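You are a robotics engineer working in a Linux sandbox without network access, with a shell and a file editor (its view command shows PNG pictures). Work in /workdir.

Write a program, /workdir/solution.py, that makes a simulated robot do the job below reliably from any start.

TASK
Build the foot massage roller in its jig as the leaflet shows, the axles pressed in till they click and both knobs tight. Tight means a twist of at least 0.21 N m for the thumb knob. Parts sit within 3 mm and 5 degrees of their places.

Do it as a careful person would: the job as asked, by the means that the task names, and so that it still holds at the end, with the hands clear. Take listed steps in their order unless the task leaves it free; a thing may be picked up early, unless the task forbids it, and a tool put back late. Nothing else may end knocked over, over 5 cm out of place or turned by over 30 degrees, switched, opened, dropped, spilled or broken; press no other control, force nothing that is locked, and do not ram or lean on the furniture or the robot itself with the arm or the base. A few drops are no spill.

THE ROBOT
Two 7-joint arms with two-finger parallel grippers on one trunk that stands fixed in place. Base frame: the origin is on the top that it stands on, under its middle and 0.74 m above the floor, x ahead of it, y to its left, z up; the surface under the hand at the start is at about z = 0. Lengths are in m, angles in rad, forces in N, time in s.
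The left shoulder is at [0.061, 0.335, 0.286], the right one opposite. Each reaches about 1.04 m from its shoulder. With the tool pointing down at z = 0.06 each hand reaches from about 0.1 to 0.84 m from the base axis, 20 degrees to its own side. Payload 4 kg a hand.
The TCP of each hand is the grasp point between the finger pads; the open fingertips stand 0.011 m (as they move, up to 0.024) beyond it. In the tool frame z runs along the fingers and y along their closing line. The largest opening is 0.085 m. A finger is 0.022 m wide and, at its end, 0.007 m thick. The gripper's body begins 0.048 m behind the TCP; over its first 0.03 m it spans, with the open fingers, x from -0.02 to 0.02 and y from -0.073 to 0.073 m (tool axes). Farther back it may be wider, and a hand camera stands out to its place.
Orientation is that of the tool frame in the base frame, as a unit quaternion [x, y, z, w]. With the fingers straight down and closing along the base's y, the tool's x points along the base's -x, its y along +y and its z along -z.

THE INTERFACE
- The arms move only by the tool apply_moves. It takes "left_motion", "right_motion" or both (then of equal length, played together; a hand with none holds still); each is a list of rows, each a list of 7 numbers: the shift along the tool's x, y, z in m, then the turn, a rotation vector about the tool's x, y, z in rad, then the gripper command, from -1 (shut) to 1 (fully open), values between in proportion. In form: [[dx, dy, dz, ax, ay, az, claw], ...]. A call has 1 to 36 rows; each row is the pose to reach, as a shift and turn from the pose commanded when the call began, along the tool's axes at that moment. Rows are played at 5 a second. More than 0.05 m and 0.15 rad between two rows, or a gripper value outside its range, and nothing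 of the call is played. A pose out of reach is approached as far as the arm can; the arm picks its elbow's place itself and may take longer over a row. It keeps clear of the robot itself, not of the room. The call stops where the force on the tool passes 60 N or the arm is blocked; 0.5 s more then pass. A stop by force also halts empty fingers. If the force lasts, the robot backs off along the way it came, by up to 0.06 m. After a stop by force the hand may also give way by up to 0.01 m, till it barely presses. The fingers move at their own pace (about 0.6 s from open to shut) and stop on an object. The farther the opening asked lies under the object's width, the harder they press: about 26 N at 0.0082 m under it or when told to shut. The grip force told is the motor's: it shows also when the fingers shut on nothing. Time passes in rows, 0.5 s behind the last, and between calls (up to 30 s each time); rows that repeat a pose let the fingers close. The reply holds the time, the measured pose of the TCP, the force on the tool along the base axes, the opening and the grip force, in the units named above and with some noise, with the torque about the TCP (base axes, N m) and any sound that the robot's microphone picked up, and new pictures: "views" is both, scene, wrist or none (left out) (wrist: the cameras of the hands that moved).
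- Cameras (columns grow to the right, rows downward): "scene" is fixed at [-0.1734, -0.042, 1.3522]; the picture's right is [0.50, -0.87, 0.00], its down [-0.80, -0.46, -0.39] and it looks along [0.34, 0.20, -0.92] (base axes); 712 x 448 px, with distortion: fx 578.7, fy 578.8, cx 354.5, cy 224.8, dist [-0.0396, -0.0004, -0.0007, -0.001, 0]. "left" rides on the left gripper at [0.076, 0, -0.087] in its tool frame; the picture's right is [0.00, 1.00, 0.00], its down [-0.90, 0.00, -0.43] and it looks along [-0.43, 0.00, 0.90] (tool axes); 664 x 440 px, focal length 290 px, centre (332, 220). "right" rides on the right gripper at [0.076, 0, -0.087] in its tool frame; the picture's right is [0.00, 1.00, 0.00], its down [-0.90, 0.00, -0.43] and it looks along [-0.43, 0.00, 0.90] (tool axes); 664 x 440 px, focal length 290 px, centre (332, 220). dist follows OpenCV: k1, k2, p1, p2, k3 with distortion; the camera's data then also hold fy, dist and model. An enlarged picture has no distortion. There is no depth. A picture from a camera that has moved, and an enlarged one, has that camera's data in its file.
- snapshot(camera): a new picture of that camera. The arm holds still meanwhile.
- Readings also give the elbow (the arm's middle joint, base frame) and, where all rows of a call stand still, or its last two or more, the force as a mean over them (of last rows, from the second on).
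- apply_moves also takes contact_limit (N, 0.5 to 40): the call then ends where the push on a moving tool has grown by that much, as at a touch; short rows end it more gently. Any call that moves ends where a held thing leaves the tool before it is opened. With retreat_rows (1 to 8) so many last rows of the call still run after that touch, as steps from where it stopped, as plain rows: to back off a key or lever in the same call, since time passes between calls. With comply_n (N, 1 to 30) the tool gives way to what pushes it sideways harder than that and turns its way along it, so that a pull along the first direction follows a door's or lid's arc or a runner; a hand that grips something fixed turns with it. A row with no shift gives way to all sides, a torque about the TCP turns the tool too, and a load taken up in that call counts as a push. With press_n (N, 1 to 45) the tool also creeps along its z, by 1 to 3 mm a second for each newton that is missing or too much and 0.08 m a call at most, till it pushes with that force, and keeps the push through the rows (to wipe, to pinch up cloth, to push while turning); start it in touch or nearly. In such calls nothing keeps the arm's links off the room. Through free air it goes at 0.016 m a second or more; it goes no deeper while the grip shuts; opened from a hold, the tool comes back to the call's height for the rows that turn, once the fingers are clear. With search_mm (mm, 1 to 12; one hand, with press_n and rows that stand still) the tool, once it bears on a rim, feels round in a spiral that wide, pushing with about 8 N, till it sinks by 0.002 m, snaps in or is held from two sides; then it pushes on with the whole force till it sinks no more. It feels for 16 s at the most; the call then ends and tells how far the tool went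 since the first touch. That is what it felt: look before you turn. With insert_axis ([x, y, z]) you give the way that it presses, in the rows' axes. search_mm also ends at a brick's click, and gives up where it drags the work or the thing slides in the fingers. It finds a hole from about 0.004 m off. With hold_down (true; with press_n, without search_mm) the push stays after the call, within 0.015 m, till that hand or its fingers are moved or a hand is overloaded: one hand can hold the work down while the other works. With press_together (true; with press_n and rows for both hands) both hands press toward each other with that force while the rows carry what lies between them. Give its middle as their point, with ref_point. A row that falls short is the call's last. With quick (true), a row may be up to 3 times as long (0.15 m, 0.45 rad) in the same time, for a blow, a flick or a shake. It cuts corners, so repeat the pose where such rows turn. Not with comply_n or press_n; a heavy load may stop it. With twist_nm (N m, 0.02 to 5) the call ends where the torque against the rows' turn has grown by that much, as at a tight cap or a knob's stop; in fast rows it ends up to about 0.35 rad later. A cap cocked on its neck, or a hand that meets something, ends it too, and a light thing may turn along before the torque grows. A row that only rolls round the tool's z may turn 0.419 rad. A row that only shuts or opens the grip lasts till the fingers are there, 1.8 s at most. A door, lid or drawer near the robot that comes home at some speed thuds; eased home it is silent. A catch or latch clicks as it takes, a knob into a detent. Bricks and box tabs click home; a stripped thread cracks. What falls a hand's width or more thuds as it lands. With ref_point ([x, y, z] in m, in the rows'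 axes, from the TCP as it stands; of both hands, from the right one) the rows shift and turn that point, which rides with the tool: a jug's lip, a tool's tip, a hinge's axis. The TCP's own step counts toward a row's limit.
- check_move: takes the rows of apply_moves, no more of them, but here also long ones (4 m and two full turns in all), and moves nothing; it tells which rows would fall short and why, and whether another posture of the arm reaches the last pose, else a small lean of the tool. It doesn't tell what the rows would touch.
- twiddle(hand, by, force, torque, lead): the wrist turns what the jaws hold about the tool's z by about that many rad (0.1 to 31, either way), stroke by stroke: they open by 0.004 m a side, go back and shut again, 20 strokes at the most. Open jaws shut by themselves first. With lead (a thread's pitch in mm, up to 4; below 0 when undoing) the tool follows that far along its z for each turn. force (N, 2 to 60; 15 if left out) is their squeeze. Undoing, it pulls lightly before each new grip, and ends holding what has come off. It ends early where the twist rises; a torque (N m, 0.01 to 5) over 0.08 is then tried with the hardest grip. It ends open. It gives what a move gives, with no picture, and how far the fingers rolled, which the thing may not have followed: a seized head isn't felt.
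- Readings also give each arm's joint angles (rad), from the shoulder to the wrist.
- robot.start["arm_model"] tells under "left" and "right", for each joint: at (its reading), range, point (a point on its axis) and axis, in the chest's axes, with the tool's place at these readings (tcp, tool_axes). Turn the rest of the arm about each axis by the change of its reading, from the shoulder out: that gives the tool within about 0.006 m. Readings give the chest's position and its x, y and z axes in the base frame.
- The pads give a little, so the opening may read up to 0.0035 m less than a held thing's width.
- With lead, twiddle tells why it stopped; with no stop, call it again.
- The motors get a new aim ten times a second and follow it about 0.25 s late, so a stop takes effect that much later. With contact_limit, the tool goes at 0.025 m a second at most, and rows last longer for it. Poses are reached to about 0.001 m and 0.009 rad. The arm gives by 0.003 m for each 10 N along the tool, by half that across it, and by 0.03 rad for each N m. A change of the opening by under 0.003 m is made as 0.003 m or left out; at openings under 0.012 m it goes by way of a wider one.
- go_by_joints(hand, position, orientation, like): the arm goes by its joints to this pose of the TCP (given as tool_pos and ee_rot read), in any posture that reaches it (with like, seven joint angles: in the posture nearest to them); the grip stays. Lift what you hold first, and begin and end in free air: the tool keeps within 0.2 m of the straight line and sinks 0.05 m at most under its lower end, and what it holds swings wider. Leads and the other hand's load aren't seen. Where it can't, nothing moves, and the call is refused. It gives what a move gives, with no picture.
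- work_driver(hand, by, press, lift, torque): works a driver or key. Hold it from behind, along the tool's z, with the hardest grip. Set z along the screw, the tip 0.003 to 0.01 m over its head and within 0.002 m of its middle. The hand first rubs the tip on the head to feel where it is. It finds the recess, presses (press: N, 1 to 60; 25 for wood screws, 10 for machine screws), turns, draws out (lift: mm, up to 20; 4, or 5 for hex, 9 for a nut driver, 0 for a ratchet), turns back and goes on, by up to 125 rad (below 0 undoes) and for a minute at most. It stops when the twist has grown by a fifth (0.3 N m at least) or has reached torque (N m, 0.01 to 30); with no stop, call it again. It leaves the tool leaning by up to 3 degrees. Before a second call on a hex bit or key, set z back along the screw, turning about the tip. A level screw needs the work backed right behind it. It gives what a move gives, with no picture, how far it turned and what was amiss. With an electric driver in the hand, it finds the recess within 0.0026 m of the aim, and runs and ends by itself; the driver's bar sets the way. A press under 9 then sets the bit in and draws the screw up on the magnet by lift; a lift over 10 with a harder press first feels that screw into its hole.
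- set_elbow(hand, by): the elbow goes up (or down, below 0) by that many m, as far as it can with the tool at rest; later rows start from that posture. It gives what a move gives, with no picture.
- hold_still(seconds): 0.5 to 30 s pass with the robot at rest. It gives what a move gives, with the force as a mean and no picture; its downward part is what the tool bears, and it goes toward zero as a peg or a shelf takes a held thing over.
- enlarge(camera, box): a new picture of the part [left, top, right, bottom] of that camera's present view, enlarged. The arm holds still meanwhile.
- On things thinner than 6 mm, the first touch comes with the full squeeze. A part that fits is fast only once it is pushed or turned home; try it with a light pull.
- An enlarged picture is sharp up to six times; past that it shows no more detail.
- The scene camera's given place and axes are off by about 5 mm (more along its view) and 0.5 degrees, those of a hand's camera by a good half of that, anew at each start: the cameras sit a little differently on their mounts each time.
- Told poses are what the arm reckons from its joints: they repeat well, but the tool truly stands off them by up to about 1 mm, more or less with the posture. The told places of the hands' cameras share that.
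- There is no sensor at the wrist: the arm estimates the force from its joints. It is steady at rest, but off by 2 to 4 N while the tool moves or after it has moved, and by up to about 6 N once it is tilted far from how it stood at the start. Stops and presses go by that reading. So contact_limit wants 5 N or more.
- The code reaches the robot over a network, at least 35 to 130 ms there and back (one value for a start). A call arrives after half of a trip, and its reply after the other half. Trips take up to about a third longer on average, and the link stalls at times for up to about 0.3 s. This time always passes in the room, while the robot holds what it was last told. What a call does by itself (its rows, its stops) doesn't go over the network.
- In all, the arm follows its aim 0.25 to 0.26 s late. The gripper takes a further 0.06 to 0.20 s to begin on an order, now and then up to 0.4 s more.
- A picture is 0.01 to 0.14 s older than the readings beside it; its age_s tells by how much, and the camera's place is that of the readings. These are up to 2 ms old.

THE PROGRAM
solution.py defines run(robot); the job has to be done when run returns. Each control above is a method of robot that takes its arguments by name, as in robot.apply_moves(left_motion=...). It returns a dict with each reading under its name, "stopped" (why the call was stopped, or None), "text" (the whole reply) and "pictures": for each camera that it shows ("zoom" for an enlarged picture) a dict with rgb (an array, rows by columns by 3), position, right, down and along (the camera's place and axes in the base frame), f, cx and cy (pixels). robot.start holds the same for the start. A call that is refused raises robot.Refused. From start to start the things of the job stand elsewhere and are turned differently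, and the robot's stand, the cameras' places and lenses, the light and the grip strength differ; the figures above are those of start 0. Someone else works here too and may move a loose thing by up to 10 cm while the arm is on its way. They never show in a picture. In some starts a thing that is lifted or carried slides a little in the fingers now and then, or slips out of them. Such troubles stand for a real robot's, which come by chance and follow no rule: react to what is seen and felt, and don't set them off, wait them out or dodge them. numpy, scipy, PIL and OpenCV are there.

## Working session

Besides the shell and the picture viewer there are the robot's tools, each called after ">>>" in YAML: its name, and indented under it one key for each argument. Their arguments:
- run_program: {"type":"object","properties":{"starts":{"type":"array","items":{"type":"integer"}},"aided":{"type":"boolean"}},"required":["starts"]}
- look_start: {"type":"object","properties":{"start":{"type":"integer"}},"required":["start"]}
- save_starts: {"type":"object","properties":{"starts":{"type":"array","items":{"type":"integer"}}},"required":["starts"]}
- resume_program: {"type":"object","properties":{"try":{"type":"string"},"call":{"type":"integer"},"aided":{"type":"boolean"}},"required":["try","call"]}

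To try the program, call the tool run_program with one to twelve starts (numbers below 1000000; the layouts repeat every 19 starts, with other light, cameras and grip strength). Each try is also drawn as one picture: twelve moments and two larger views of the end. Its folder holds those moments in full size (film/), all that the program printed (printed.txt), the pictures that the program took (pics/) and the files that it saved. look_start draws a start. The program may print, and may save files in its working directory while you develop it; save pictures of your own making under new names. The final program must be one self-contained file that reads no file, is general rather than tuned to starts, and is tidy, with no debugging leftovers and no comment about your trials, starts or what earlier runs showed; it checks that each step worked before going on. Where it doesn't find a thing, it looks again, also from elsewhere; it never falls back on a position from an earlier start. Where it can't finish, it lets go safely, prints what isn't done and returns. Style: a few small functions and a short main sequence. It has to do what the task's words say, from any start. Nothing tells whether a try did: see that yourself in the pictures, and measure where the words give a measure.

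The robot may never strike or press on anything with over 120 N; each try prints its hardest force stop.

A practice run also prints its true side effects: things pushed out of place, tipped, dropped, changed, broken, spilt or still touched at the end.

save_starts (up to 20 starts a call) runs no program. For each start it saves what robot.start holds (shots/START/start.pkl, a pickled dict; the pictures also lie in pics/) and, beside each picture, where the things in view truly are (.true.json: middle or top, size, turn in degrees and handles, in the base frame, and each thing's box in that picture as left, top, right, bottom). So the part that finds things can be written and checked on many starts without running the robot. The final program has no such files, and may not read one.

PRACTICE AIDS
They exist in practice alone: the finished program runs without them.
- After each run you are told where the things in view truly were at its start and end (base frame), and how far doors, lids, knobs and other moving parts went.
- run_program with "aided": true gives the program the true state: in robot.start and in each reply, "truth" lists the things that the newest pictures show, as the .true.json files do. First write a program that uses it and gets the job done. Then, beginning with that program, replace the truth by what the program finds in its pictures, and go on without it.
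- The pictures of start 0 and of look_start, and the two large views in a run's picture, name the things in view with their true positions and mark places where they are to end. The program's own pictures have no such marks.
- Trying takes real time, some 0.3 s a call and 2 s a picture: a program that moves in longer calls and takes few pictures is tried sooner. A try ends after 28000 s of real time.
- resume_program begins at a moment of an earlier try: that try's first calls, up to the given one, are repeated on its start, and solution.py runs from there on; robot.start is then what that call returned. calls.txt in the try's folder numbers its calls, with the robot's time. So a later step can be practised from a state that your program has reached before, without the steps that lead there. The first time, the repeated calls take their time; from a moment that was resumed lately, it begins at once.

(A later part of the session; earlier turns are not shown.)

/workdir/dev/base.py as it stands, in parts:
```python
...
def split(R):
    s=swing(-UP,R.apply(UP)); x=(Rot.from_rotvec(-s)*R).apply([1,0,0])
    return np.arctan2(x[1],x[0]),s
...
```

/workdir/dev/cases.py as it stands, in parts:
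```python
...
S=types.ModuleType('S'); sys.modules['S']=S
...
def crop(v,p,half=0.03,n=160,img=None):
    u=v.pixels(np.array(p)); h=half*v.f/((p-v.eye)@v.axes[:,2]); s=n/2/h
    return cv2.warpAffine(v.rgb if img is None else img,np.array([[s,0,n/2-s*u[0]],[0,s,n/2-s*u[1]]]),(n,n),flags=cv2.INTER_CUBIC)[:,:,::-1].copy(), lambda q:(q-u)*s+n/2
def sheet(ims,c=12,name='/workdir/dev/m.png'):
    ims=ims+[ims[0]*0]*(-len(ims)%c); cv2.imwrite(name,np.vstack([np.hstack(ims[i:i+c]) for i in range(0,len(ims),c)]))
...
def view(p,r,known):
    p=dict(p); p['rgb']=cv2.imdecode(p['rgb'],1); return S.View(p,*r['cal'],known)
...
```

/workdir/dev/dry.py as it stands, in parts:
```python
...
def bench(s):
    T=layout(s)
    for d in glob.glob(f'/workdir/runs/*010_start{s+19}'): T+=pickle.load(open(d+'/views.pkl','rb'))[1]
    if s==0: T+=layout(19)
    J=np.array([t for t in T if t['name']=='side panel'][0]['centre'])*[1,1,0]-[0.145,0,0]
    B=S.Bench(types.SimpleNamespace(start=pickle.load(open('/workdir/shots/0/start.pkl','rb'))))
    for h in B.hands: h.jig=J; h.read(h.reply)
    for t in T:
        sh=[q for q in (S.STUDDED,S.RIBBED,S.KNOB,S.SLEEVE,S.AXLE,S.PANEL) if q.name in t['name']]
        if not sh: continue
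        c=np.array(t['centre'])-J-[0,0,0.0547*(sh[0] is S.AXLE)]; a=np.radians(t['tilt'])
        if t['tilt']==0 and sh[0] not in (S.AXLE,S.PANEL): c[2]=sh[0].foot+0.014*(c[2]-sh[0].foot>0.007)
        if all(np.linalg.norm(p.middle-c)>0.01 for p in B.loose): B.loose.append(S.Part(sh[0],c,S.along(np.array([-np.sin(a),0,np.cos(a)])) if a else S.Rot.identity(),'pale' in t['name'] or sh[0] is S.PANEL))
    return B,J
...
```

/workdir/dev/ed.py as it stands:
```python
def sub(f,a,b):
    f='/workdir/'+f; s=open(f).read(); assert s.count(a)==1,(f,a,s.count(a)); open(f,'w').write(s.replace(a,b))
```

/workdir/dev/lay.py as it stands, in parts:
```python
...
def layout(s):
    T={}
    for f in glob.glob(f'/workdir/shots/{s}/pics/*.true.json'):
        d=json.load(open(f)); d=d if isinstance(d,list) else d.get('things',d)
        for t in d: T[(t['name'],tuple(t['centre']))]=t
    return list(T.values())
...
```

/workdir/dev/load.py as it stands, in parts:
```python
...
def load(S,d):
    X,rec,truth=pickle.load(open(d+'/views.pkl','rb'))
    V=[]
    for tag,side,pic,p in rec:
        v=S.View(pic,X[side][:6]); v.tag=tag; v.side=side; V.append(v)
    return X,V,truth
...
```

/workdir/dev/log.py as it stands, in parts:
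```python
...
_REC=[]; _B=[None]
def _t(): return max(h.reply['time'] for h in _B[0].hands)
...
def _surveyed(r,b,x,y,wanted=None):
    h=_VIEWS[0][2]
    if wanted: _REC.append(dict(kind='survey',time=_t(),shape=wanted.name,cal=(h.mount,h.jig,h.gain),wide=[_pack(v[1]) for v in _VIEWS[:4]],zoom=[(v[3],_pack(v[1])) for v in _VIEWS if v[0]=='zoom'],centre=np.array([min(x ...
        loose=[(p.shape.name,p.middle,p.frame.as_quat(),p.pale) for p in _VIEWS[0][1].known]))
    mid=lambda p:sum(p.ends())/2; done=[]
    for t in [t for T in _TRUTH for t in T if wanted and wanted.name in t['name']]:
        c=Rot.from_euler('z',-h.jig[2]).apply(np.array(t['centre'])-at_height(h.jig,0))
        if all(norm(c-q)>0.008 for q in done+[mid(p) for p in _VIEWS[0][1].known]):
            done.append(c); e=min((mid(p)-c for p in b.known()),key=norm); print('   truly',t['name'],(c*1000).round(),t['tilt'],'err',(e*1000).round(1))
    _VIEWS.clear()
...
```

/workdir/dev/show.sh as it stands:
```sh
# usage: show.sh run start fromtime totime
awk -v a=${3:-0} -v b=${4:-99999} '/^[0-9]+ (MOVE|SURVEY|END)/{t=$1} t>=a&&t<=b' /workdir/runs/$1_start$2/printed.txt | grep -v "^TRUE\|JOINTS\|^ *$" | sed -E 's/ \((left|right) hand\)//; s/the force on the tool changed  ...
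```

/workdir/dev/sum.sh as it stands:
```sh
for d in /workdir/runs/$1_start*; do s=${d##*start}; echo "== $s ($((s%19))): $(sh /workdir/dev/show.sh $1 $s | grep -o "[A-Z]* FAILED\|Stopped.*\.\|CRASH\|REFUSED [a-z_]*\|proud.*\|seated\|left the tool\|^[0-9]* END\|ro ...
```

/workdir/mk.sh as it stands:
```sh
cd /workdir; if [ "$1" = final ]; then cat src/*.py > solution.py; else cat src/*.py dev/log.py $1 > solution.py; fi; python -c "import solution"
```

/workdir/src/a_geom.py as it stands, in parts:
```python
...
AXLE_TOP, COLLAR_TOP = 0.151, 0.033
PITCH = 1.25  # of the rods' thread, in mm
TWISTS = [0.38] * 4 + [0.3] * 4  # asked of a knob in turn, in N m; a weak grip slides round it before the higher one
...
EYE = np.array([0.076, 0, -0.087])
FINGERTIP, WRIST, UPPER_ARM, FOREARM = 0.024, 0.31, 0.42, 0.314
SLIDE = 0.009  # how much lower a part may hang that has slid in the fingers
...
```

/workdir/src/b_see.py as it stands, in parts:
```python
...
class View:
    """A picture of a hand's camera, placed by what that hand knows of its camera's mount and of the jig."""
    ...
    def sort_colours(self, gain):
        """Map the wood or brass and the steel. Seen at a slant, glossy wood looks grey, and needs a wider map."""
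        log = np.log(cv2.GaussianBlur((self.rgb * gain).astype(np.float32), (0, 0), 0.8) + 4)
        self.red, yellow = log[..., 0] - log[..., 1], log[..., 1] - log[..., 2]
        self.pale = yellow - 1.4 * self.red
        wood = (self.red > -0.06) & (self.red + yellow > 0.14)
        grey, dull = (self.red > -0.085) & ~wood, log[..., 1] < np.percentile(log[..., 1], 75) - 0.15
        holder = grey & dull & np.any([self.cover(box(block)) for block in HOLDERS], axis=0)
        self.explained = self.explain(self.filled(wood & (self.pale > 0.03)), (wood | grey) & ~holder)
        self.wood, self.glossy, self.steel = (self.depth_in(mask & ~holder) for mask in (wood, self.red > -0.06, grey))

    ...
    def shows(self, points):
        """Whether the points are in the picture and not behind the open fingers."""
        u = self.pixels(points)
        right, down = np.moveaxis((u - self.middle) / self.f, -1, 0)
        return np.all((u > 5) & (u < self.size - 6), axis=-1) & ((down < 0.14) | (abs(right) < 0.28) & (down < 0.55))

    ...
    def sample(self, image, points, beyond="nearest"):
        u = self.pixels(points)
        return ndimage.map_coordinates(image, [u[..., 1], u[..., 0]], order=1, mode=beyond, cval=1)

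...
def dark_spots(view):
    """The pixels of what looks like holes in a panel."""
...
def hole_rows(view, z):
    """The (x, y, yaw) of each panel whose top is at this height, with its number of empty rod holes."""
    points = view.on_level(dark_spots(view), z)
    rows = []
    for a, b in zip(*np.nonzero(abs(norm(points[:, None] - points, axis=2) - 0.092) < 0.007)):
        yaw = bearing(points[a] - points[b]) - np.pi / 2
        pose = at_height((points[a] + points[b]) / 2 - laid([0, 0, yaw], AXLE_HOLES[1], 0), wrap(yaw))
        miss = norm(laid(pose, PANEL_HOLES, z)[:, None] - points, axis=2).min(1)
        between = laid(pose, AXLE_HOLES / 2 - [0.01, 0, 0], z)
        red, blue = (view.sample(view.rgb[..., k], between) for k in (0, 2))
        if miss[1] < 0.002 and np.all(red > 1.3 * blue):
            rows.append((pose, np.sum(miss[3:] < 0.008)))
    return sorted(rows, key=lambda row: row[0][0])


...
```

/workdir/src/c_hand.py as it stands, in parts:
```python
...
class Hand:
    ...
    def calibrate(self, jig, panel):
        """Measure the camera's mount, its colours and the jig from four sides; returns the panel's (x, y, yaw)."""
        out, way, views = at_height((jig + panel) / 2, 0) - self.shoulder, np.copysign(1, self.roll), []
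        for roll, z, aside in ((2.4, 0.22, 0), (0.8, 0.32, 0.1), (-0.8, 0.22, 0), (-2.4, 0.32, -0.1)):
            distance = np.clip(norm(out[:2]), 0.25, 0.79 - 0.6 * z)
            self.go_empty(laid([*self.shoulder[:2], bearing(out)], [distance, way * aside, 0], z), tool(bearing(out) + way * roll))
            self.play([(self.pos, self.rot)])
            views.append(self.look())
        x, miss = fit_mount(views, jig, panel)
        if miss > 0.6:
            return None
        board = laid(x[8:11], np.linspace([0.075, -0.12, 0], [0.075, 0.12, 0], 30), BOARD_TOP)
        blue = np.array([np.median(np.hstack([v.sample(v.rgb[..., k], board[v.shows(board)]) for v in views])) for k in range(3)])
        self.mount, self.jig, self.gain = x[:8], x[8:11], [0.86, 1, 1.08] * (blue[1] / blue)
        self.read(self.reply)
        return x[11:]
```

>>> run_program:
  starts: [108,111,112]
  aided: true

```text
start 108: the program ran to its end; ended at 1276 s after 579 calls; force stops 0; side effects: none; picture: runs/023_start108/film.png
truly, at the start (base frame, m): side panel middle [0.417, 0.188, 0.034], turned -90.0 degrees; pale studded roller middle [0.175, 0.587, 0.018], turned 110.0 degrees; dark studded roller middle [0.346, 0.519, 0.032], turned 125.0 degrees; pale studded roller middle [0.147, 0.435, 0.018], turned -167.0 degrees; dark ribbed roller middle [0.415, 0.554, 0.027], turned 97.0 degrees; pale ribbed roller middle [0.322, 0.364, 0.027], turned -90.0 degrees; pale ribbed roller middle [0.381, 0.423, 0.027], turned -16.0 degrees; dark ribbed roller middle [0.15, 0.518, 0.013], turned -179.0 degrees; pale studded roller middle [0.478, 0.45, 0.032], turned -66.0 degrees; dark studded roller middle [0.208, 0.368, 0.032], turned -171.0 degrees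; pale studded roller middle [0.322, 0.432, 0.032], turned -90.0 degrees; spacer sleeve middle [0.412, -0.032, 0.069], turned -90.0 degrees; spacer sleeve middle [0.412, -0.112, 0.069], turned -90.0 degrees; roller axle middle [0.327, -0.012, 0.085], turned -90.0 degrees; roller axle middle [0.327, -0.077, 0.085], turned -90.0 degrees; roller axle middle [0.327, -0.142, 0.085], turned -90.0 degrees
truly, at the end (base frame, m): side panel middle [0.272, 0.189, 0.148], turned -91.0 degrees; pale studded roller middle [0.283, 0.235, 0.121], turned 22.0 degrees; dark studded roller middle [0.283, 0.234, 0.085], turned 37.0 degrees; pale studded roller middle [0.282, 0.143, 0.121], turned 41.0 degrees; dark ribbed roller middle [0.283, 0.189, 0.045], turned 47.0 degrees; pale ribbed roller middle [0.283, 0.188, 0.099], turned -165.0 degrees; pale ribbed roller middle [0.283, 0.189, 0.072], turned -95.0 degrees; dark ribbed roller middle [0.283, 0.189, 0.125], turned 45.0 degrees; pale studded roller middle [0.283, 0.235, 0.05], turned -161.0 degrees; dark studded roller middle [0.282, 0.143, 0.085], turned 166.0 degrees; pale studded roller middle [0.283, 0.143, 0.05], turned 140.0 degrees; spacer sleeve middle [0.268, 0.283, 0.085], turned -91.0 degrees; spacer sleeve middle [0.267, 0.095, 0.085], turned -121.0 degrees; roller axle middle [0.283, 0.234, 0.085], turned -61.0 degrees; roller axle middle [0.283, 0.188, 0.085], turned -76.0 degrees; roller axle middle [0.283, 0.142, 0.085], turned -60.0 degrees

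start 111: the program ran to its end; ended at 39 s after 20 calls; force stops 0; side effects: none; picture: runs/023_start111/film.png
truly, at the start (base frame, m): side panel middle [0.417, -0.012, 0.034], turned -90.0 degrees; pale studded roller middle [0.148, 0.28, 0.018], turned -126.0 degrees; dark studded roller middle [0.481, 0.231, 0.032], turned 88.0 degrees; pale studded roller middle [0.298, 0.243, 0.032], turned -175.0 degrees; dark ribbed roller middle [0.489, 0.29, 0.027], turned 0.0 degrees; pale ribbed roller middle [0.322, 0.164, 0.027], turned -90.0 degrees; pale ribbed roller middle [0.372, 0.239, 0.027], turned 99.0 degrees; dark ribbed roller middle [0.226, 0.216, 0.027], turned 105.0 degrees; pale studded roller middle [0.331, 0.323, 0.032], turned 44.0 degrees; dark studded roller middle [0.242, 0.164, 0.032], turned -90.0 degrees; pale studded roller middle [0.473, 0.368, 0.032], turned -100.0 degrees; spacer sleeve middle [0.412, -0.232, 0.069], turned -90.0 degrees; spacer sleeve middle [0.412, -0.312, 0.069], turned -90.0 degrees; roller axle middle [0.327, -0.212, 0.085], turned -90.0 degrees; roller axle middle [0.327, -0.277, 0.085], turned -90.0 degrees; roller axle middle [0.327, -0.342, 0.085], turned -90.0 degrees
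truly, at the end (base frame, m): side panel middle [0.417, -0.012, 0.034], turned -90.0 degrees; pale studded roller middle [0.148, 0.28, 0.018], turned -126.0 degrees; dark studded roller middle [0.481, 0.231, 0.032], turned 88.0 degrees; pale studded roller middle [0.298, 0.243, 0.032], turned -175.0 degrees; dark ribbed roller middle [0.489, 0.29, 0.027], turned 0.0 degrees; pale ribbed roller middle [0.322, 0.164, 0.027], turned -90.0 degrees; pale ribbed roller middle [0.372, 0.239, 0.027], turned 99.0 degrees; dark ribbed roller middle [0.226, 0.216, 0.027], turned 105.0 degrees; pale studded roller middle [0.331, 0.323, 0.032], turned 44.0 degrees; dark studded roller middle [0.242, 0.164, 0.032], turned -90.0 degrees; pale studded roller middle [0.473, 0.368, 0.032], turned -100.0 degrees; spacer sleeve middle [0.412, -0.232, 0.069], turned -90.0 degrees; spacer sleeve middle [0.412, -0.312, 0.069], turned -90.0 degrees; roller axle middle [0.327, -0.212, 0.085], turned -90.0 degrees; roller axle middle [0.327, -0.277, 0.085], turned -90.0 degrees; roller axle middle [0.327, -0.342, 0.085], turned -90.0 degrees

start 112: the program ran to its end; ended at 1155 s after 581 calls; force stops 0; side effects: none; picture: runs/023_start112/film.png
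truly, at the start (base frame, m): side panel middle [0.417, 0.188, 0.034], turned -90.0 degrees; pale studded roller middle [0.283, 0.575, 0.032], turned 151.0 degrees; dark studded roller middle [0.499, 0.476, 0.032], turned 76.0 degrees; pale studded roller middle [0.169, 0.407, 0.018], turned -67.0 degrees; dark ribbed roller middle [0.402, 0.432, 0.027], turned -90.0 degrees; pale ribbed roller middle [0.147, 0.346, 0.013], turned -53.0 degrees; pale ribbed roller middle [0.442, 0.519, 0.027], turned -90.0 degrees; pale studded roller middle [0.346, 0.5, 0.032], turned -155.0 degrees; dark studded roller middle [0.242, 0.364, 0.032], turned -90.0 degrees; pale studded roller middle [0.322, 0.432, 0.032], turned -90.0 degrees; spacer sleeve middle [0.412, -0.032, 0.069], turned -90.0 degrees; spacer sleeve middle [0.412, -0.112, 0.069], turned -90.0 degrees; roller axle middle [0.327, -0.012, 0.085], turned -90.0 degrees; roller axle middle [0.327, -0.077, 0.085], turned -90.0 degrees; roller axle middle [0.327, -0.142, 0.085], turned -90.0 degrees; thumb knob middle [0.162, -0.034, 0.011], turned -29.0 degrees
truly, at the end (base frame, m): side panel middle [0.272, 0.188, 0.148], turned -90.0 degrees; pale studded roller middle [0.283, 0.235, 0.121], turned 61.0 degrees; dark studded roller middle [0.283, 0.234, 0.085], turned -95.0 degrees; pale studded roller middle [0.283, 0.143, 0.121], turned 175.0 degrees; dark ribbed roller middle [0.283, 0.188, 0.045], turned -174.0 degrees; pale ribbed roller middle [0.283, 0.189, 0.099], turned 172.0 degrees; pale ribbed roller middle [0.283, 0.189, 0.072], turned -175.0 degrees; dark ribbed roller middle [0.283, 0.189, 0.125], turned -140.0 degrees; pale studded roller middle [0.284, 0.142, 0.05], turned 101.0 degrees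; dark studded roller middle [0.283, 0.142, 0.085], turned -123.0 degrees; pale studded roller middle [0.283, 0.234, 0.05], turned 172.0 degrees; spacer sleeve middle [0.268, 0.283, 0.085], turned -90.0 degrees; spacer sleeve middle [0.268, 0.094, 0.085], turned -119.0 degrees; roller axle middle [0.283, 0.234, 0.085], turned -60.0 degrees; roller axle middle [0.283, 0.189, 0.085], turned -75.0 degrees; roller axle middle [0.283, 0.143, 0.085], turned -59.0 degrees
```

```bash
cd /workdir; sh dev/sum.sh 023; sh dev/show.sh 023 111 | cut -c1-250 | head -30; ls runs/023_start111/pics; grep -h ISON runs/023_*/printed.txt | awk '$2!=$3'
```

```text
== 108 (13): proud -0.2;seated;2x rose to the torque;proud -0.7;seated;2x rose to the torque;proud -0.8;1265x END;
== 111 (16): Stopped at the axle: the jig was not found.;25x END;
== 112 (17): proud -0.4;seated;2x rose to the torque;proud -0.9;seated;rose to the torque;proud -0.8;1145x END;
Stopped at the axle: the jig was not found. Not fitted: axle, axle, axle, studded roller, ribbed roller, studded roller, studded roller, ribbed roller, studded roller, studded roller, ribbed roller, studded rol
25 END
000_left.json
000_left.png
000_right.json
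000_right.png
000_scene.json
000_scene.png
007_right.json
007_right.png
009_right.json
009_right.png
011_right.json
011_right.png
014_right.json
014_right.png
016_right.json
016_right.png
022_left.json
022_left.png
023_zoom.json
023_zoom.png
024_left.json
024_left.png
ISON False True pale studded roller [11.  46.  50.7] ax [0. 0. 1.]
ISON False True pale studded roller [11.  46.  50.7] ax [0. 0. 1.]
```

```bash
cd /workdir/dev && cat > t31.py <<'E'
from cases import *
import json
ims=[]
for f in sorted(glob.glob('/workdir/runs/023_start111/pics/0*_right.png'))[1:]:
    p=json.load(open(f[:-3]+'json')); p['rgb']=cv2.imread(f)[:,:,::-1].copy()
    if not ims: print({k:v for k,v in p.items() if k!='rgb'})
    p={k:np.array(v) if isinstance(v,list) else v for k,v in p.items()}
    v=S.View(p,np.zeros(8)); im=p['rgb'][:,:,::-1].copy()
    for u in S.dark_spots(v): cv2.circle(im,tuple(int(a) for a in u.round()),6,(0,0,255))
    print(f[-13:],v.eye.round(2),[(r.round(3),n) for r,n in S.hole_rows(v,S.BASE_TOP)],[(r.round(3),n) for r,n in S.hole_rows(v,S.PANEL_REST)])
    ims.append(crop(v,np.array([0.34,-0.012,0.03]),0.17,400,im[:,:,::-1])[0])
sheet(ims,3)
E
python t31.py; cp -r ../runs/023_start111/pics ../keep/pics111
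```

```text
{'position': [0.2992, 0.0991, 0.4392], 'right': [-0.0143, 0.9955, 0.0946], 'down': [0.9526, -0.0153, 0.3038], 'along': [0.3038, 0.0944, -0.948], 'f': 289.8, 'cx': 332.0, 'cy': 220.0, 'age_s': 0.049}
007_right.png [0.3  0.1  0.44] [(array([ 0.289, -0.013,  3.14 ]), np.int64(0)), (array([ 0.414, -0.016,  0.003]), np.int64(2)), (array([ 0.436, -0.016, -3.139]), np.int64(0))] [(array([ 0.29 , -0.009,  3.14 ]), np.int64(0)), (array([ 0.41 , -0.013,  0.003]), np.int64(2)), (array([ 0.432, -0.013, -3.139]), np.int64(0))]
009_right.png [ 0.36 -0.04  0.44] [(array([ 0.29 , -0.012,  3.138]), np.int64(1)), (array([ 0.412, -0.011, -0.   ]), np.int64(2)), (array([ 0.434, -0.011,  3.142]), np.int64(0))] [(array([ 0.292, -0.013,  3.138]), np.int64(1)), (array([ 0.41 , -0.012, -0.   ]), np.int64(2)), (array([ 0.432, -0.012,  3.142]), np.int64(0))]
011_right.png [0.32 0.16 0.44] [(array([ 0.289, -0.009,  3.14 ]), np.int64(0)), (array([ 0.413, -0.014,  0.002]), np.int64(2))] [(array([ 0.29 , -0.004,  3.14 ]), np.int64(1)), (array([ 0.41 , -0.009,  0.002]), np.int64(2))]
014_right.png [0.43 0.08 0.44] [(array([ 0.29 , -0.011,  3.138]), np.int64(0)), (array([ 0.412, -0.013,  0.001]), np.int64(2)), (array([ 0.434, -0.013, -3.141]), np.int64(0))] [(array([ 0.295, -0.008,  3.138]), np.int64(0)), (array([ 0.412, -0.01 ,  0.001]), np.int64(2)), (array([ 0.434, -0.01 , -3.141]), np.int64(0))]
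016_right.png [ 0.3  -0.18  0.44] [(array([ 0.413, -0.008,  0.003]), np.int64(2)), (array([ 0.435, -0.008, -3.138]), np.int64(0))] [(array([ 0.41 , -0.013,  0.003]), np.int64(2)), (array([ 0.432, -0.013, -3.138]), np.int64(0))]
```

View /workdir/dev/m.png

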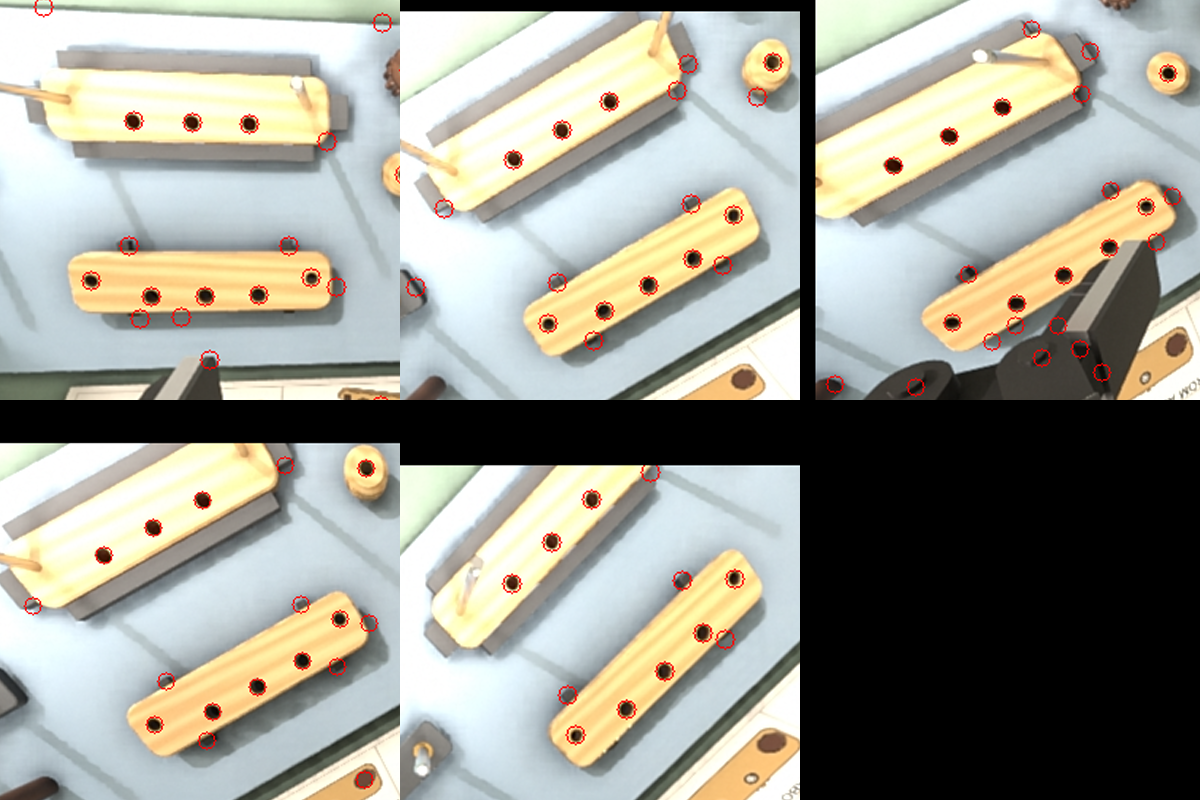

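>>> save_starts:
  starts: [111,1001,1002,1003,1004,1005,1006,1007,1008,1009,1010,1011,1012,1013,1014,1015,1016,1017,1018,1019]

```text
shots/111: start.pkl, pics/000_scene.true.json, pics/000_right.true.json, pics/000_left.true.json
shots/1001: start.pkl, pics/000_scene.true.json, pics/000_right.true.json, pics/000_left.true.json
shots/1002: start.pkl, pics/000_scene.true.json, pics/000_right.true.json, pics/000_left.true.json
shots/1003: start.pkl, pics/000_scene.true.json, pics/000_right.true.json, pics/000_left.true.json
shots/1004: start.pkl, pics/000_scene.true.json, pics/000_right.true.json, pics/000_left.true.json
shots/1005: start.pkl, pics/000_scene.true.json, pics/000_right.true.json, pics/000_left.true.json
shots/1006: start.pkl, pics/000_scene.true.json, pics/000_right.true.json, pics/000_left.true.json
shots/1007: start.pkl, pics/000_scene.true.json, pics/000_right.true.json, pics/000_left.true.json
shots/1008: start.pkl, pics/000_scene.true.json, pics/000_right.true.json, pics/000_left.true.json
shots/1009: start.pkl, pics/000_scene.true.json, pics/000_right.true.json, pics/000_left.true.json
shots/1010: start.pkl, pics/000_scene.true.json, pics/000_right.true.json, pics/000_left.true.json
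shots/1011: start.pkl, pics/000_scene.true.json, pics/000_right.true.json, pics/000_left.true.json
shots/1012: start.pkl, pics/000_scene.true.json, pics/000_right.true.json, pics/000_left.true.json
shots/1013: start.pkl, pics/000_scene.true.json, pics/000_right.true.json, pics/000_left.true.json
shots/1014: start.pkl, pics/000_scene.true.json, pics/000_right.true.json, pics/000_left.true.json
shots/1015: start.pkl, pics/000_scene.true.json, pics/000_right.true.json, pics/000_left.true.json
shots/1016: start.pkl, pics/000_scene.true.json, pics/000_right.true.json, pics/000_left.true.json
shots/1017: start.pkl, pics/000_scene.true.json, pics/000_right.true.json, pics/000_left.true.json
shots/1018: start.pkl, pics/000_scene.true.json, pics/000_right.true.json, pics/000_left.true.json
shots/1019: start.pkl, pics/000_scene.true.json, pics/000_right.true.json, pics/000_left.true.json
```

```bash
cd /workdir; ls shots | tr '\n' ' '; du -sh shots; df -h . | tail -1
```

```text
0 1 10 1001 1002 1003 1004 1005 1006 1007 1008 1009 1010 1011 1012 1013 1014 1015 1016 1017 1018 1019 11 111 12 13 14 15 16 17 18 19 2 3 4 5 6 7 8 9 155M	shots
/dev/vda        252G  4.3G   77G   6% /
```

```bash
cd /workdir/dev && cat > t32.py <<'E'
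from cases import *
rows=[]
for d in glob.glob('/workdir/shots/*'):
    s=int(d.split('/')[-1]); P=pickle.load(open(d+'/start.pkl','rb'))['pictures']
    for c in ('right','left'):
        im=P[c]['rgb'][:260]; rows.append((np.median(im[...,1]),s,c[0],(im.max(2)>250).mean(),np.median(im.reshape(-1,3),0),P[c]['rgb']))
rows.sort(key=lambda r:r[0]); ims=[]
print(' '.join(f'{r[1]}{r[2]}:{r[0]:.0f}/{r[3]*100:.0f}' for r in rows))
for r in rows[:4]+rows[-8:]:
    im=cv2.resize(r[5][:,:,::-1],(332,220),interpolation=cv2.INTER_AREA); cv2.putText(im,f'{r[1]}{r[2]}',(2,14),0,0.5,(0,0,255),1); ims.append(im)
sheet(ims,4)
E
python t32.py
```

```text
17l:100/0 1008l:101/0 9l:102/0 1012l:102/0 1019l:111/0 5l:112/1 10r:113/0 15l:113/0 1005l:114/0 1007l:115/0 1002l:118/0 14l:118/0 18r:118/0 18l:120/0 1019r:122/0 2l:122/0 1l:122/1 13r:124/0 13l:124/2 1013l:125/0 1006l:126/0 19l:126/5 1018l:126/0 3l:127/0 5r:128/0 17r:128/0 7l:128/0 1009l:129/0 8l:129/2 9r:129/0 1004l:130/0 1011l:130/2 16l:130/0 1010l:131/0 1004r:133/0 12l:133/0 15r:137/0 12r:137/0 8r:139/0 6r:139/0 6l:139/0 19r:139/0 1013r:139/0 1008r:140/0 111l:140/0 1r:140/0 11l:141/1 0l:141/4 1012r:142/0 1018r:142/0 10l:142/3 1007r:142/0 4r:142/0 3r:143/0 1017l:144/2 1014l:144/4 1003l:145/4 1003r:148/0 1009r:150/0 2r:150/0 1001l:150/7 14r:151/0 1016l:152/8 1006r:152/0 1005r:153/4 1001r:153/1 1010r:153/0 4l:154/5 1011r:155/0 11r:156/0 0r:157/0 1014r:158/4 1002r:159/2 7r:160/9 1017r:162/3 1015r:163/1 16r:165/2 1015l:174/12 1016r:175/2 111r:212/28
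```

View /workdir/dev/m.png

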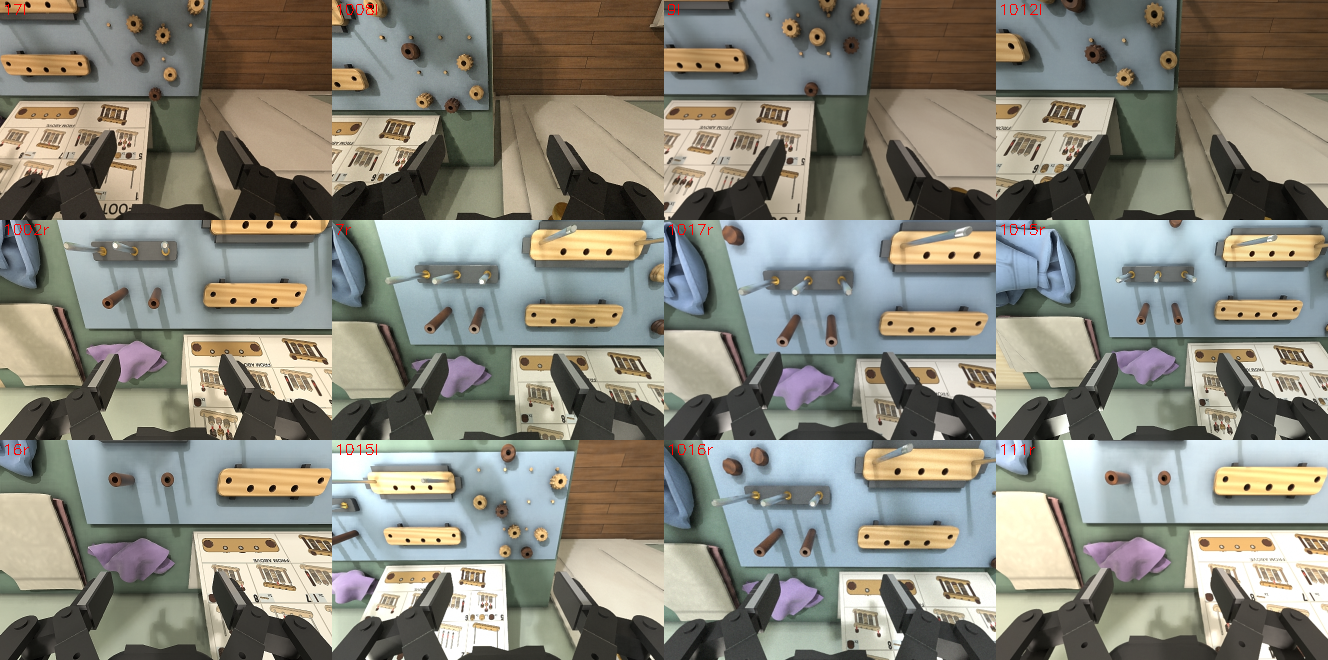

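```bash
cd /workdir/dev && python - <<'E'
from ed import sub
sub('src/b_see.py','np.all(red > 1.3 * blue)','np.all(red > np.minimum(1.3 * blue, BURNT))')
sub('src/b_see.py','''        self.red, yellow = log[..., 0] - log[..., 1], log[..., 1] - log[..., 2]
''','''        log[(self.rgb[..., 0] > BURNT) & (self.rgb[..., 2] < 0.94 * self.rgb[..., 1])] = np.log(BURNT_WOOD)
        self.red, yellow = log[..., 0] - log[..., 1], log[..., 1] - log[..., 2]
''')
sub('src/a_geom.py','''FINGERTIP, WRIST,''','''BURNT, BURNT_WOOD = 248, (300, 255, 175)  # the value at which a colour burns out; pale wood as it then would read
FINGERTIP, WRIST,''')
E
cat > t31.py <<'E'
from cases import *
import json
def load(f):
    p=json.load(open(f[:-3]+'json')); p['rgb']=cv2.imread(f)[:,:,::-1].copy()
    return {k:np.array(v) if isinstance(v,list) else v for k,v in p.items()}
def paint(v):
    im=v.rgb.copy(); im[v.steel>0.3]=im[v.steel>0.3]//2+np.uint8([0,127,0]); im[v.wood>0.3]=im[v.wood>0.3]//2+np.uint8([127,0,127]); im[v.explained>0]//=3; return im[:,:,::-1]
if __name__=='__main__':
    P=[load(f) for f in sorted(glob.glob('/workdir/keep/pics111/0*_right.png'))]; J=np.array([0.268,-0.012,0])
    V=[S.View(p,np.zeros(8),J) for p in P]; board=np.linspace([0.075,-0.12,0.014],[0.075,0.12,0.014],30)
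    blue=np.array([np.median(np.hstack([v.sample(v.rgb[...,k],board[v.shows(board)]) for v in V])) for k in range(3)]); gain=[0.86,1,1.08]*(blue[1]/blue); print(blue,gain)
    ims=[]
    for p in (P[1],P[5]):
        v=S.View(p,np.zeros(8),J,gain,[S.BASE]); ims+=[v.rgb[:,:,::-1],paint(v)]
    for s in (108,112):
        r=[r for r in pickle.load(open(f'/workdir/runs/023_start{s}/rec.pkl','rb')) if r['kind']=='on'][0]; ims.append(view(r['zoom'],r,[]).rgb[:,:,::-1])
    sheet([cv2.resize(i,None,fx=0.8,fy=0.8) for i in ims],2)
E
python t31.py
```

```text
[214.  229.  236.5] [0.92028037 1.         1.04575053]
```

View /workdir/dev/m.png

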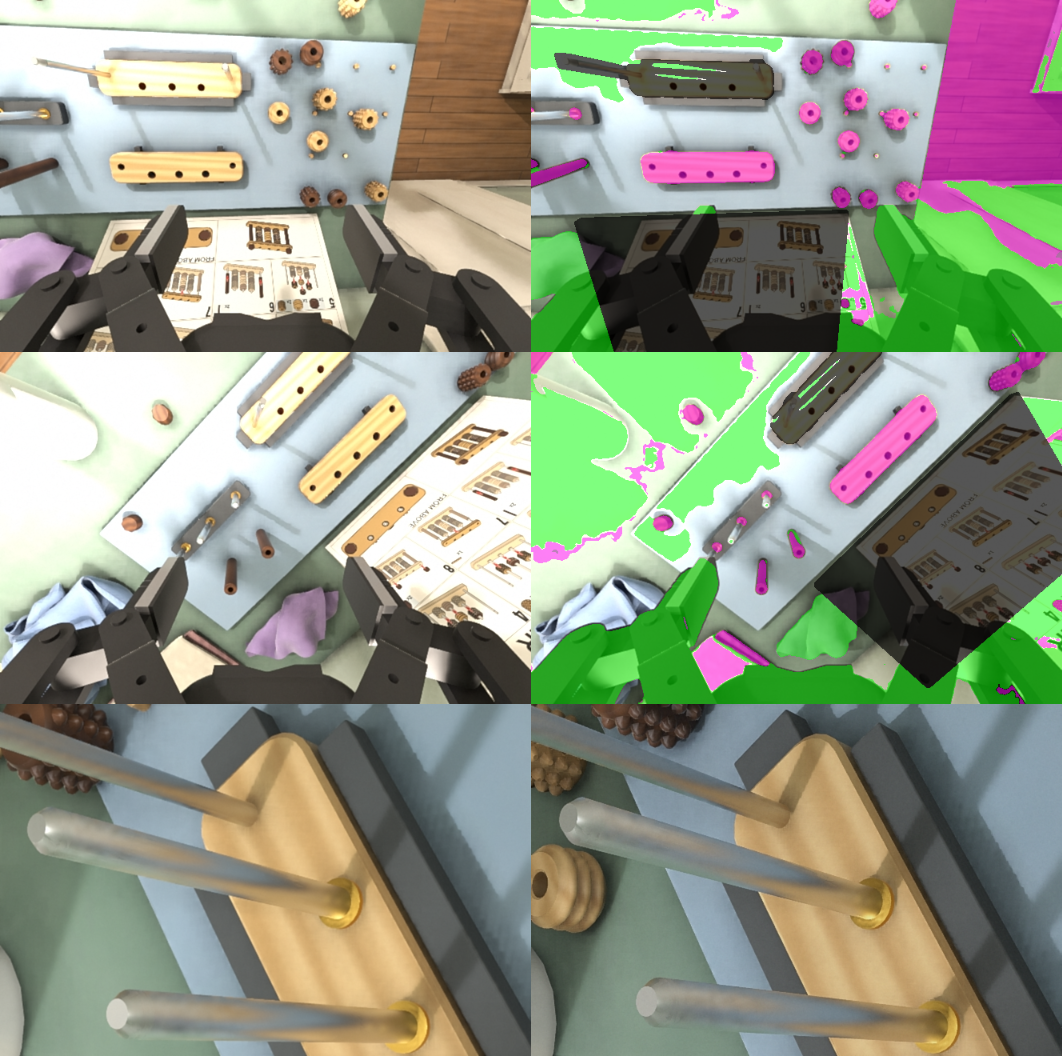

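```bash
cd /workdir/dev && python - <<'E'
from ed import sub
sub('src/b_see.py','''        log[(self.rgb[..., 0] > BURNT) & (self.rgb[..., 2] < 0.94 * self.rgb[..., 1])] = np.log(BURNT_WOOD)
''','''        burnt = self.rgb[..., 0] > BURNT
        log[burnt] = np.log(255 * np.where(self.rgb[burnt, 2:] < 228, PALE_COLOUR, BOARD_COLOUR))
''')
sub('src/a_geom.py','''BURNT, BURNT_WOOD = 248, (300, 255, 175)  # the value at which a colour burns out; pale wood as it then would read
''','''BURNT = 248  # a pixel this red is burnt out: only its blue still tells wood from ground
''')
sub('src/a_geom.py','''PITCH = 1.25''','''BOARD_COLOUR, PALE_COLOUR = np.array([[0.86, 1, 1.08], [1.17, 1, 0.69]])
PITCH = 1.25''')
sub('src/c_hand.py','[0.86, 1, 1.08] * (blue[1] / blue)','BOARD_COLOUR * blue[1] / blue')
E
python t21.py | tail -n +2 | cut -c1-110
```

```text
81.2 axle [ 62. -83. 36.] t75 spots 1 rods 1 MISSED
81.5 axle [ -2. -69. 35.] t90 spots 1 rods 0 MISSED
81.8 ribbed [106. 66. 45.] t19 spots 1 rods 0 k0 mis 0.87 -> studded [-0.1 1.9 -3.8] t9
84.0 axle [100. 7. 21.] t91 spots 1 rods 2 k0 mis 1.32 -> [4.7 1.9 2.7] t93
84.2 axle [ 86. -13. 30.] t100 spots 1 rods 2 k0 mis 1.40 -> [ 0.5 6.4 -7.2] t88
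85.4 sleeve [ 84. -131. 23.] t90 spots 4 rods 3 MISSED
85.5 axle [70. -3. 21.] t91 spots 2 rods 1 k0 mis 1.21 -> [ 2.4 0.3 10.4] t99
88.2 axle [-67. 23. 23.] t106 spots 0 rods 1 k0 mis 1.46 -> [3.9 0.2 1.9] t107
91.5 axle [ 71. -97. 29.] t99 spots 1 rods 3 k0 mis 1.19 -> [-22.9 22.8 -8.3] t91
91.8 ribbed [50. 21. 43.] t13 spots 0 rods 0 MISSED
92.8 ribbed [35. 58. 42.] t16 spots 0 rods 0 MISSED
94.4 axle [ 50. -49. 29.] t82 spots 0 rods 3 k0 mis 0.69 -> [22.7 44.3 -8.3] t91
```

>>> save_starts:
  starts: [200,201,202,203,204,205,206,207,208,209,210,211,212,213,214,215,216,217,218,219]

```text
shots/200: start.pkl, pics/000_scene.true.json, pics/000_right.true.json, pics/000_left.true.json
shots/201: start.pkl, pics/000_scene.true.json, pics/000_right.true.json, pics/000_left.true.json
shots/202: start.pkl, pics/000_scene.true.json, pics/000_right.true.json, pics/000_left.true.json
shots/203: start.pkl, pics/000_scene.true.json, pics/000_right.true.json, pics/000_left.true.json
shots/204: start.pkl, pics/000_scene.true.json, pics/000_right.true.json, pics/000_left.true.json
shots/205: start.pkl, pics/000_scene.true.json, pics/000_right.true.json, pics/000_left.true.json
shots/206: start.pkl, pics/000_scene.true.json, pics/000_right.true.json, pics/000_left.true.json
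shots/207: start.pkl, pics/000_scene.true.json, pics/000_right.true.json, pics/000_left.true.json
shots/208: start.pkl, pics/000_scene.true.json, pics/000_right.true.json, pics/000_left.true.json
shots/209: start.pkl, pics/000_scene.true.json, pics/000_right.true.json, pics/000_left.true.json
shots/210: start.pkl, pics/000_scene.true.json, pics/000_right.true.json, pics/000_left.true.json
shots/211: start.pkl, pics/000_scene.true.json, pics/000_right.true.json, pics/000_left.true.json
shots/212: start.pkl, pics/000_scene.true.json, pics/000_right.true.json, pics/000_left.true.json
shots/213: start.pkl, pics/000_scene.true.json, pics/000_right.true.json, pics/000_left.true.json
shots/214: start.pkl, pics/000_scene.true.json, pics/000_right.true.json, pics/000_left.true.json
shots/215: start.pkl, pics/000_scene.true.json, pics/000_right.true.json, pics/000_left.true.json
shots/216: start.pkl, pics/000_scene.true.json, pics/000_right.true.json, pics/000_left.true.json
shots/217: start.pkl, pics/000_scene.true.json, pics/000_right.true.json, pics/000_left.true.json
shots/218: start.pkl, pics/000_scene.true.json, pics/000_right.true.json, pics/000_left.true.json
shots/219: start.pkl, pics/000_scene.true.json, pics/000_right.true.json, pics/000_left.true.json
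```

>>> save_starts:
  starts: [220,221,222,223,224,225,226,227,228,229,230,231,232,233,234,235,236,237,238,239]

```text
shots/220: start.pkl, pics/000_scene.true.json, pics/000_right.true.json, pics/000_left.true.json
shots/221: start.pkl, pics/000_scene.true.json, pics/000_right.true.json, pics/000_left.true.json
shots/222: start.pkl, pics/000_scene.true.json, pics/000_right.true.json, pics/000_left.true.json
shots/223: start.pkl, pics/000_scene.true.json, pics/000_right.true.json, pics/000_left.true.json
shots/224: start.pkl, pics/000_scene.true.json, pics/000_right.true.json, pics/000_left.true.json
shots/225: start.pkl, pics/000_scene.true.json, pics/000_right.true.json, pics/000_left.true.json
shots/226: start.pkl, pics/000_scene.true.json, pics/000_right.true.json, pics/000_left.true.json
shots/227: start.pkl, pics/000_scene.true.json, pics/000_right.true.json, pics/000_left.true.json
shots/228: start.pkl, pics/000_scene.true.json, pics/000_right.true.json, pics/000_left.true.json
shots/229: start.pkl, pics/000_scene.true.json, pics/000_right.true.json, pics/000_left.true.json
shots/230: start.pkl, pics/000_scene.true.json, pics/000_right.true.json, pics/000_left.true.json
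shots/231: start.pkl, pics/000_scene.true.json, pics/000_right.true.json, pics/000_left.true.json
shots/232: start.pkl, pics/000_scene.true.json, pics/000_right.true.json, pics/000_left.true.json
shots/233: start.pkl, pics/000_scene.true.json, pics/000_right.true.json, pics/000_left.true.json
shots/234: start.pkl, pics/000_scene.true.json, pics/000_right.true.json, pics/000_left.true.json
shots/235: start.pkl, pics/000_scene.true.json, pics/000_right.true.json, pics/000_left.true.json
shots/236: start.pkl, pics/000_scene.true.json, pics/000_right.true.json, pics/000_left.true.json
shots/237: start.pkl, pics/000_scene.true.json, pics/000_right.true.json, pics/000_left.true.json
shots/238: start.pkl, pics/000_scene.true.json, pics/000_right.true.json, pics/000_left.true.json
shots/239: start.pkl, pics/000_scene.true.json, pics/000_right.true.json, pics/000_left.true.json
```

```bash
cd /workdir/dev && cat > t32.py <<'E'
from cases import *
from lay import layout
rows=[]
for d in glob.glob('/workdir/shots/*'):
    s=int(d.split('/')[-1]); P=pickle.load(open(d+'/start.pkl','rb'))['pictures']
    J=np.array([t for t in layout(s%19) if t['name']=='side panel'][0]['centre'])*[1,1,0]-[0.145,0,0]
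    for c in ('right','left'):
        v=S.View(P[c],np.zeros(8),J); g=np.array([[x,y,0.014] for x in (0.09,0.1,0.2,0.21) for y in np.linspace(-0.38,0.38,40)]); g=g[v.shows(g)]
        if len(g)<10: continue
        col=np.array([np.median(v.sample(v.rgb[...,k],g)) for k in range(3)])
        g=np.array([[x,y,0.014] for x in np.linspace(-0.1,0.2,30) for y in np.linspace(-0.38,0.38,40)]); g=g[v.shows(g)]
        im=v.rgb[...,1].astype(np.float32); noise=np.median(abs(im-cv2.blur(im,(5,5)))[:250])
        rows.append((f'{s}{c[0]}',col[1],np.log(col[0]/col[1]),np.log(col[2]/col[1]),np.mean(v.sample(v.rgb[...,0],g)>248),noise))
for k,n in enumerate(('bright','R/G','B/G','burnt','noise'),1):
    R=sorted(rows,key=lambda r:r[k]); print(n,' '.join(f'{r[0]}:{r[k]:.2f}' for r in R[:5]),'...',f'{R[len(R)//2][k]:.2f}','...',' '.join(f'{r[0]}:{r[k]:.2f}' for r in R[-7:]))
E
python t32.py
```

```text
bright 230l:44.50 211l:107.00 217r:112.50 13r:121.00 10r:122.50 ... 152.00 ... 1016r:181.50 4l:182.00 215r:194.00 215l:194.50 1015l:195.00 1016l:199.00 111r:218.00
R/G 233r:-0.20 237r:-0.19 228l:-0.18 211r:-0.16 11r:-0.15 ... -0.10 ... 230l:-0.03 238r:-0.03 210l:-0.03 232l:-0.02 1008l:0.00 212l:0.03 10r:0.04
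B/G 10r:-0.06 230l:-0.03 211l:-0.03 212l:-0.03 14l:-0.03 ... 0.03 ... 1017r:0.09 203r:0.10 219r:0.11 211r:0.11 237r:0.12 233r:0.13 1004r:0.13
burnt 3r:0.00 3l:0.00 1009r:0.00 1009l:0.00 212r:0.00 ... 0.00 ... 1017l:0.08 215l:0.10 1016l:0.11 1001l:0.12 1015l:0.13 215r:0.14 111r:0.16
noise 12l:0.80 211r:0.84 9l:0.88 2r:0.88 111r:0.88 ... 1.40 ... 218l:2.24 222l:2.24 1010r:2.28 226l:2.28 1014r:2.36 1008l:2.40 204l:2.48
```

```bash
cd /workdir/dev && python - <<'E'
from ed import sub
sub('dev/log.py',"    if wanted: _REC.append(dict(kind='survey',time=_t(),shape=wanted.name,","    _REC.append(dict(kind='survey',time=_t(),shape=wanted and wanted.name,")
E
cd ..; rm -rf runs/*/pics; sh mk.sh
```

```text
(no output)
```

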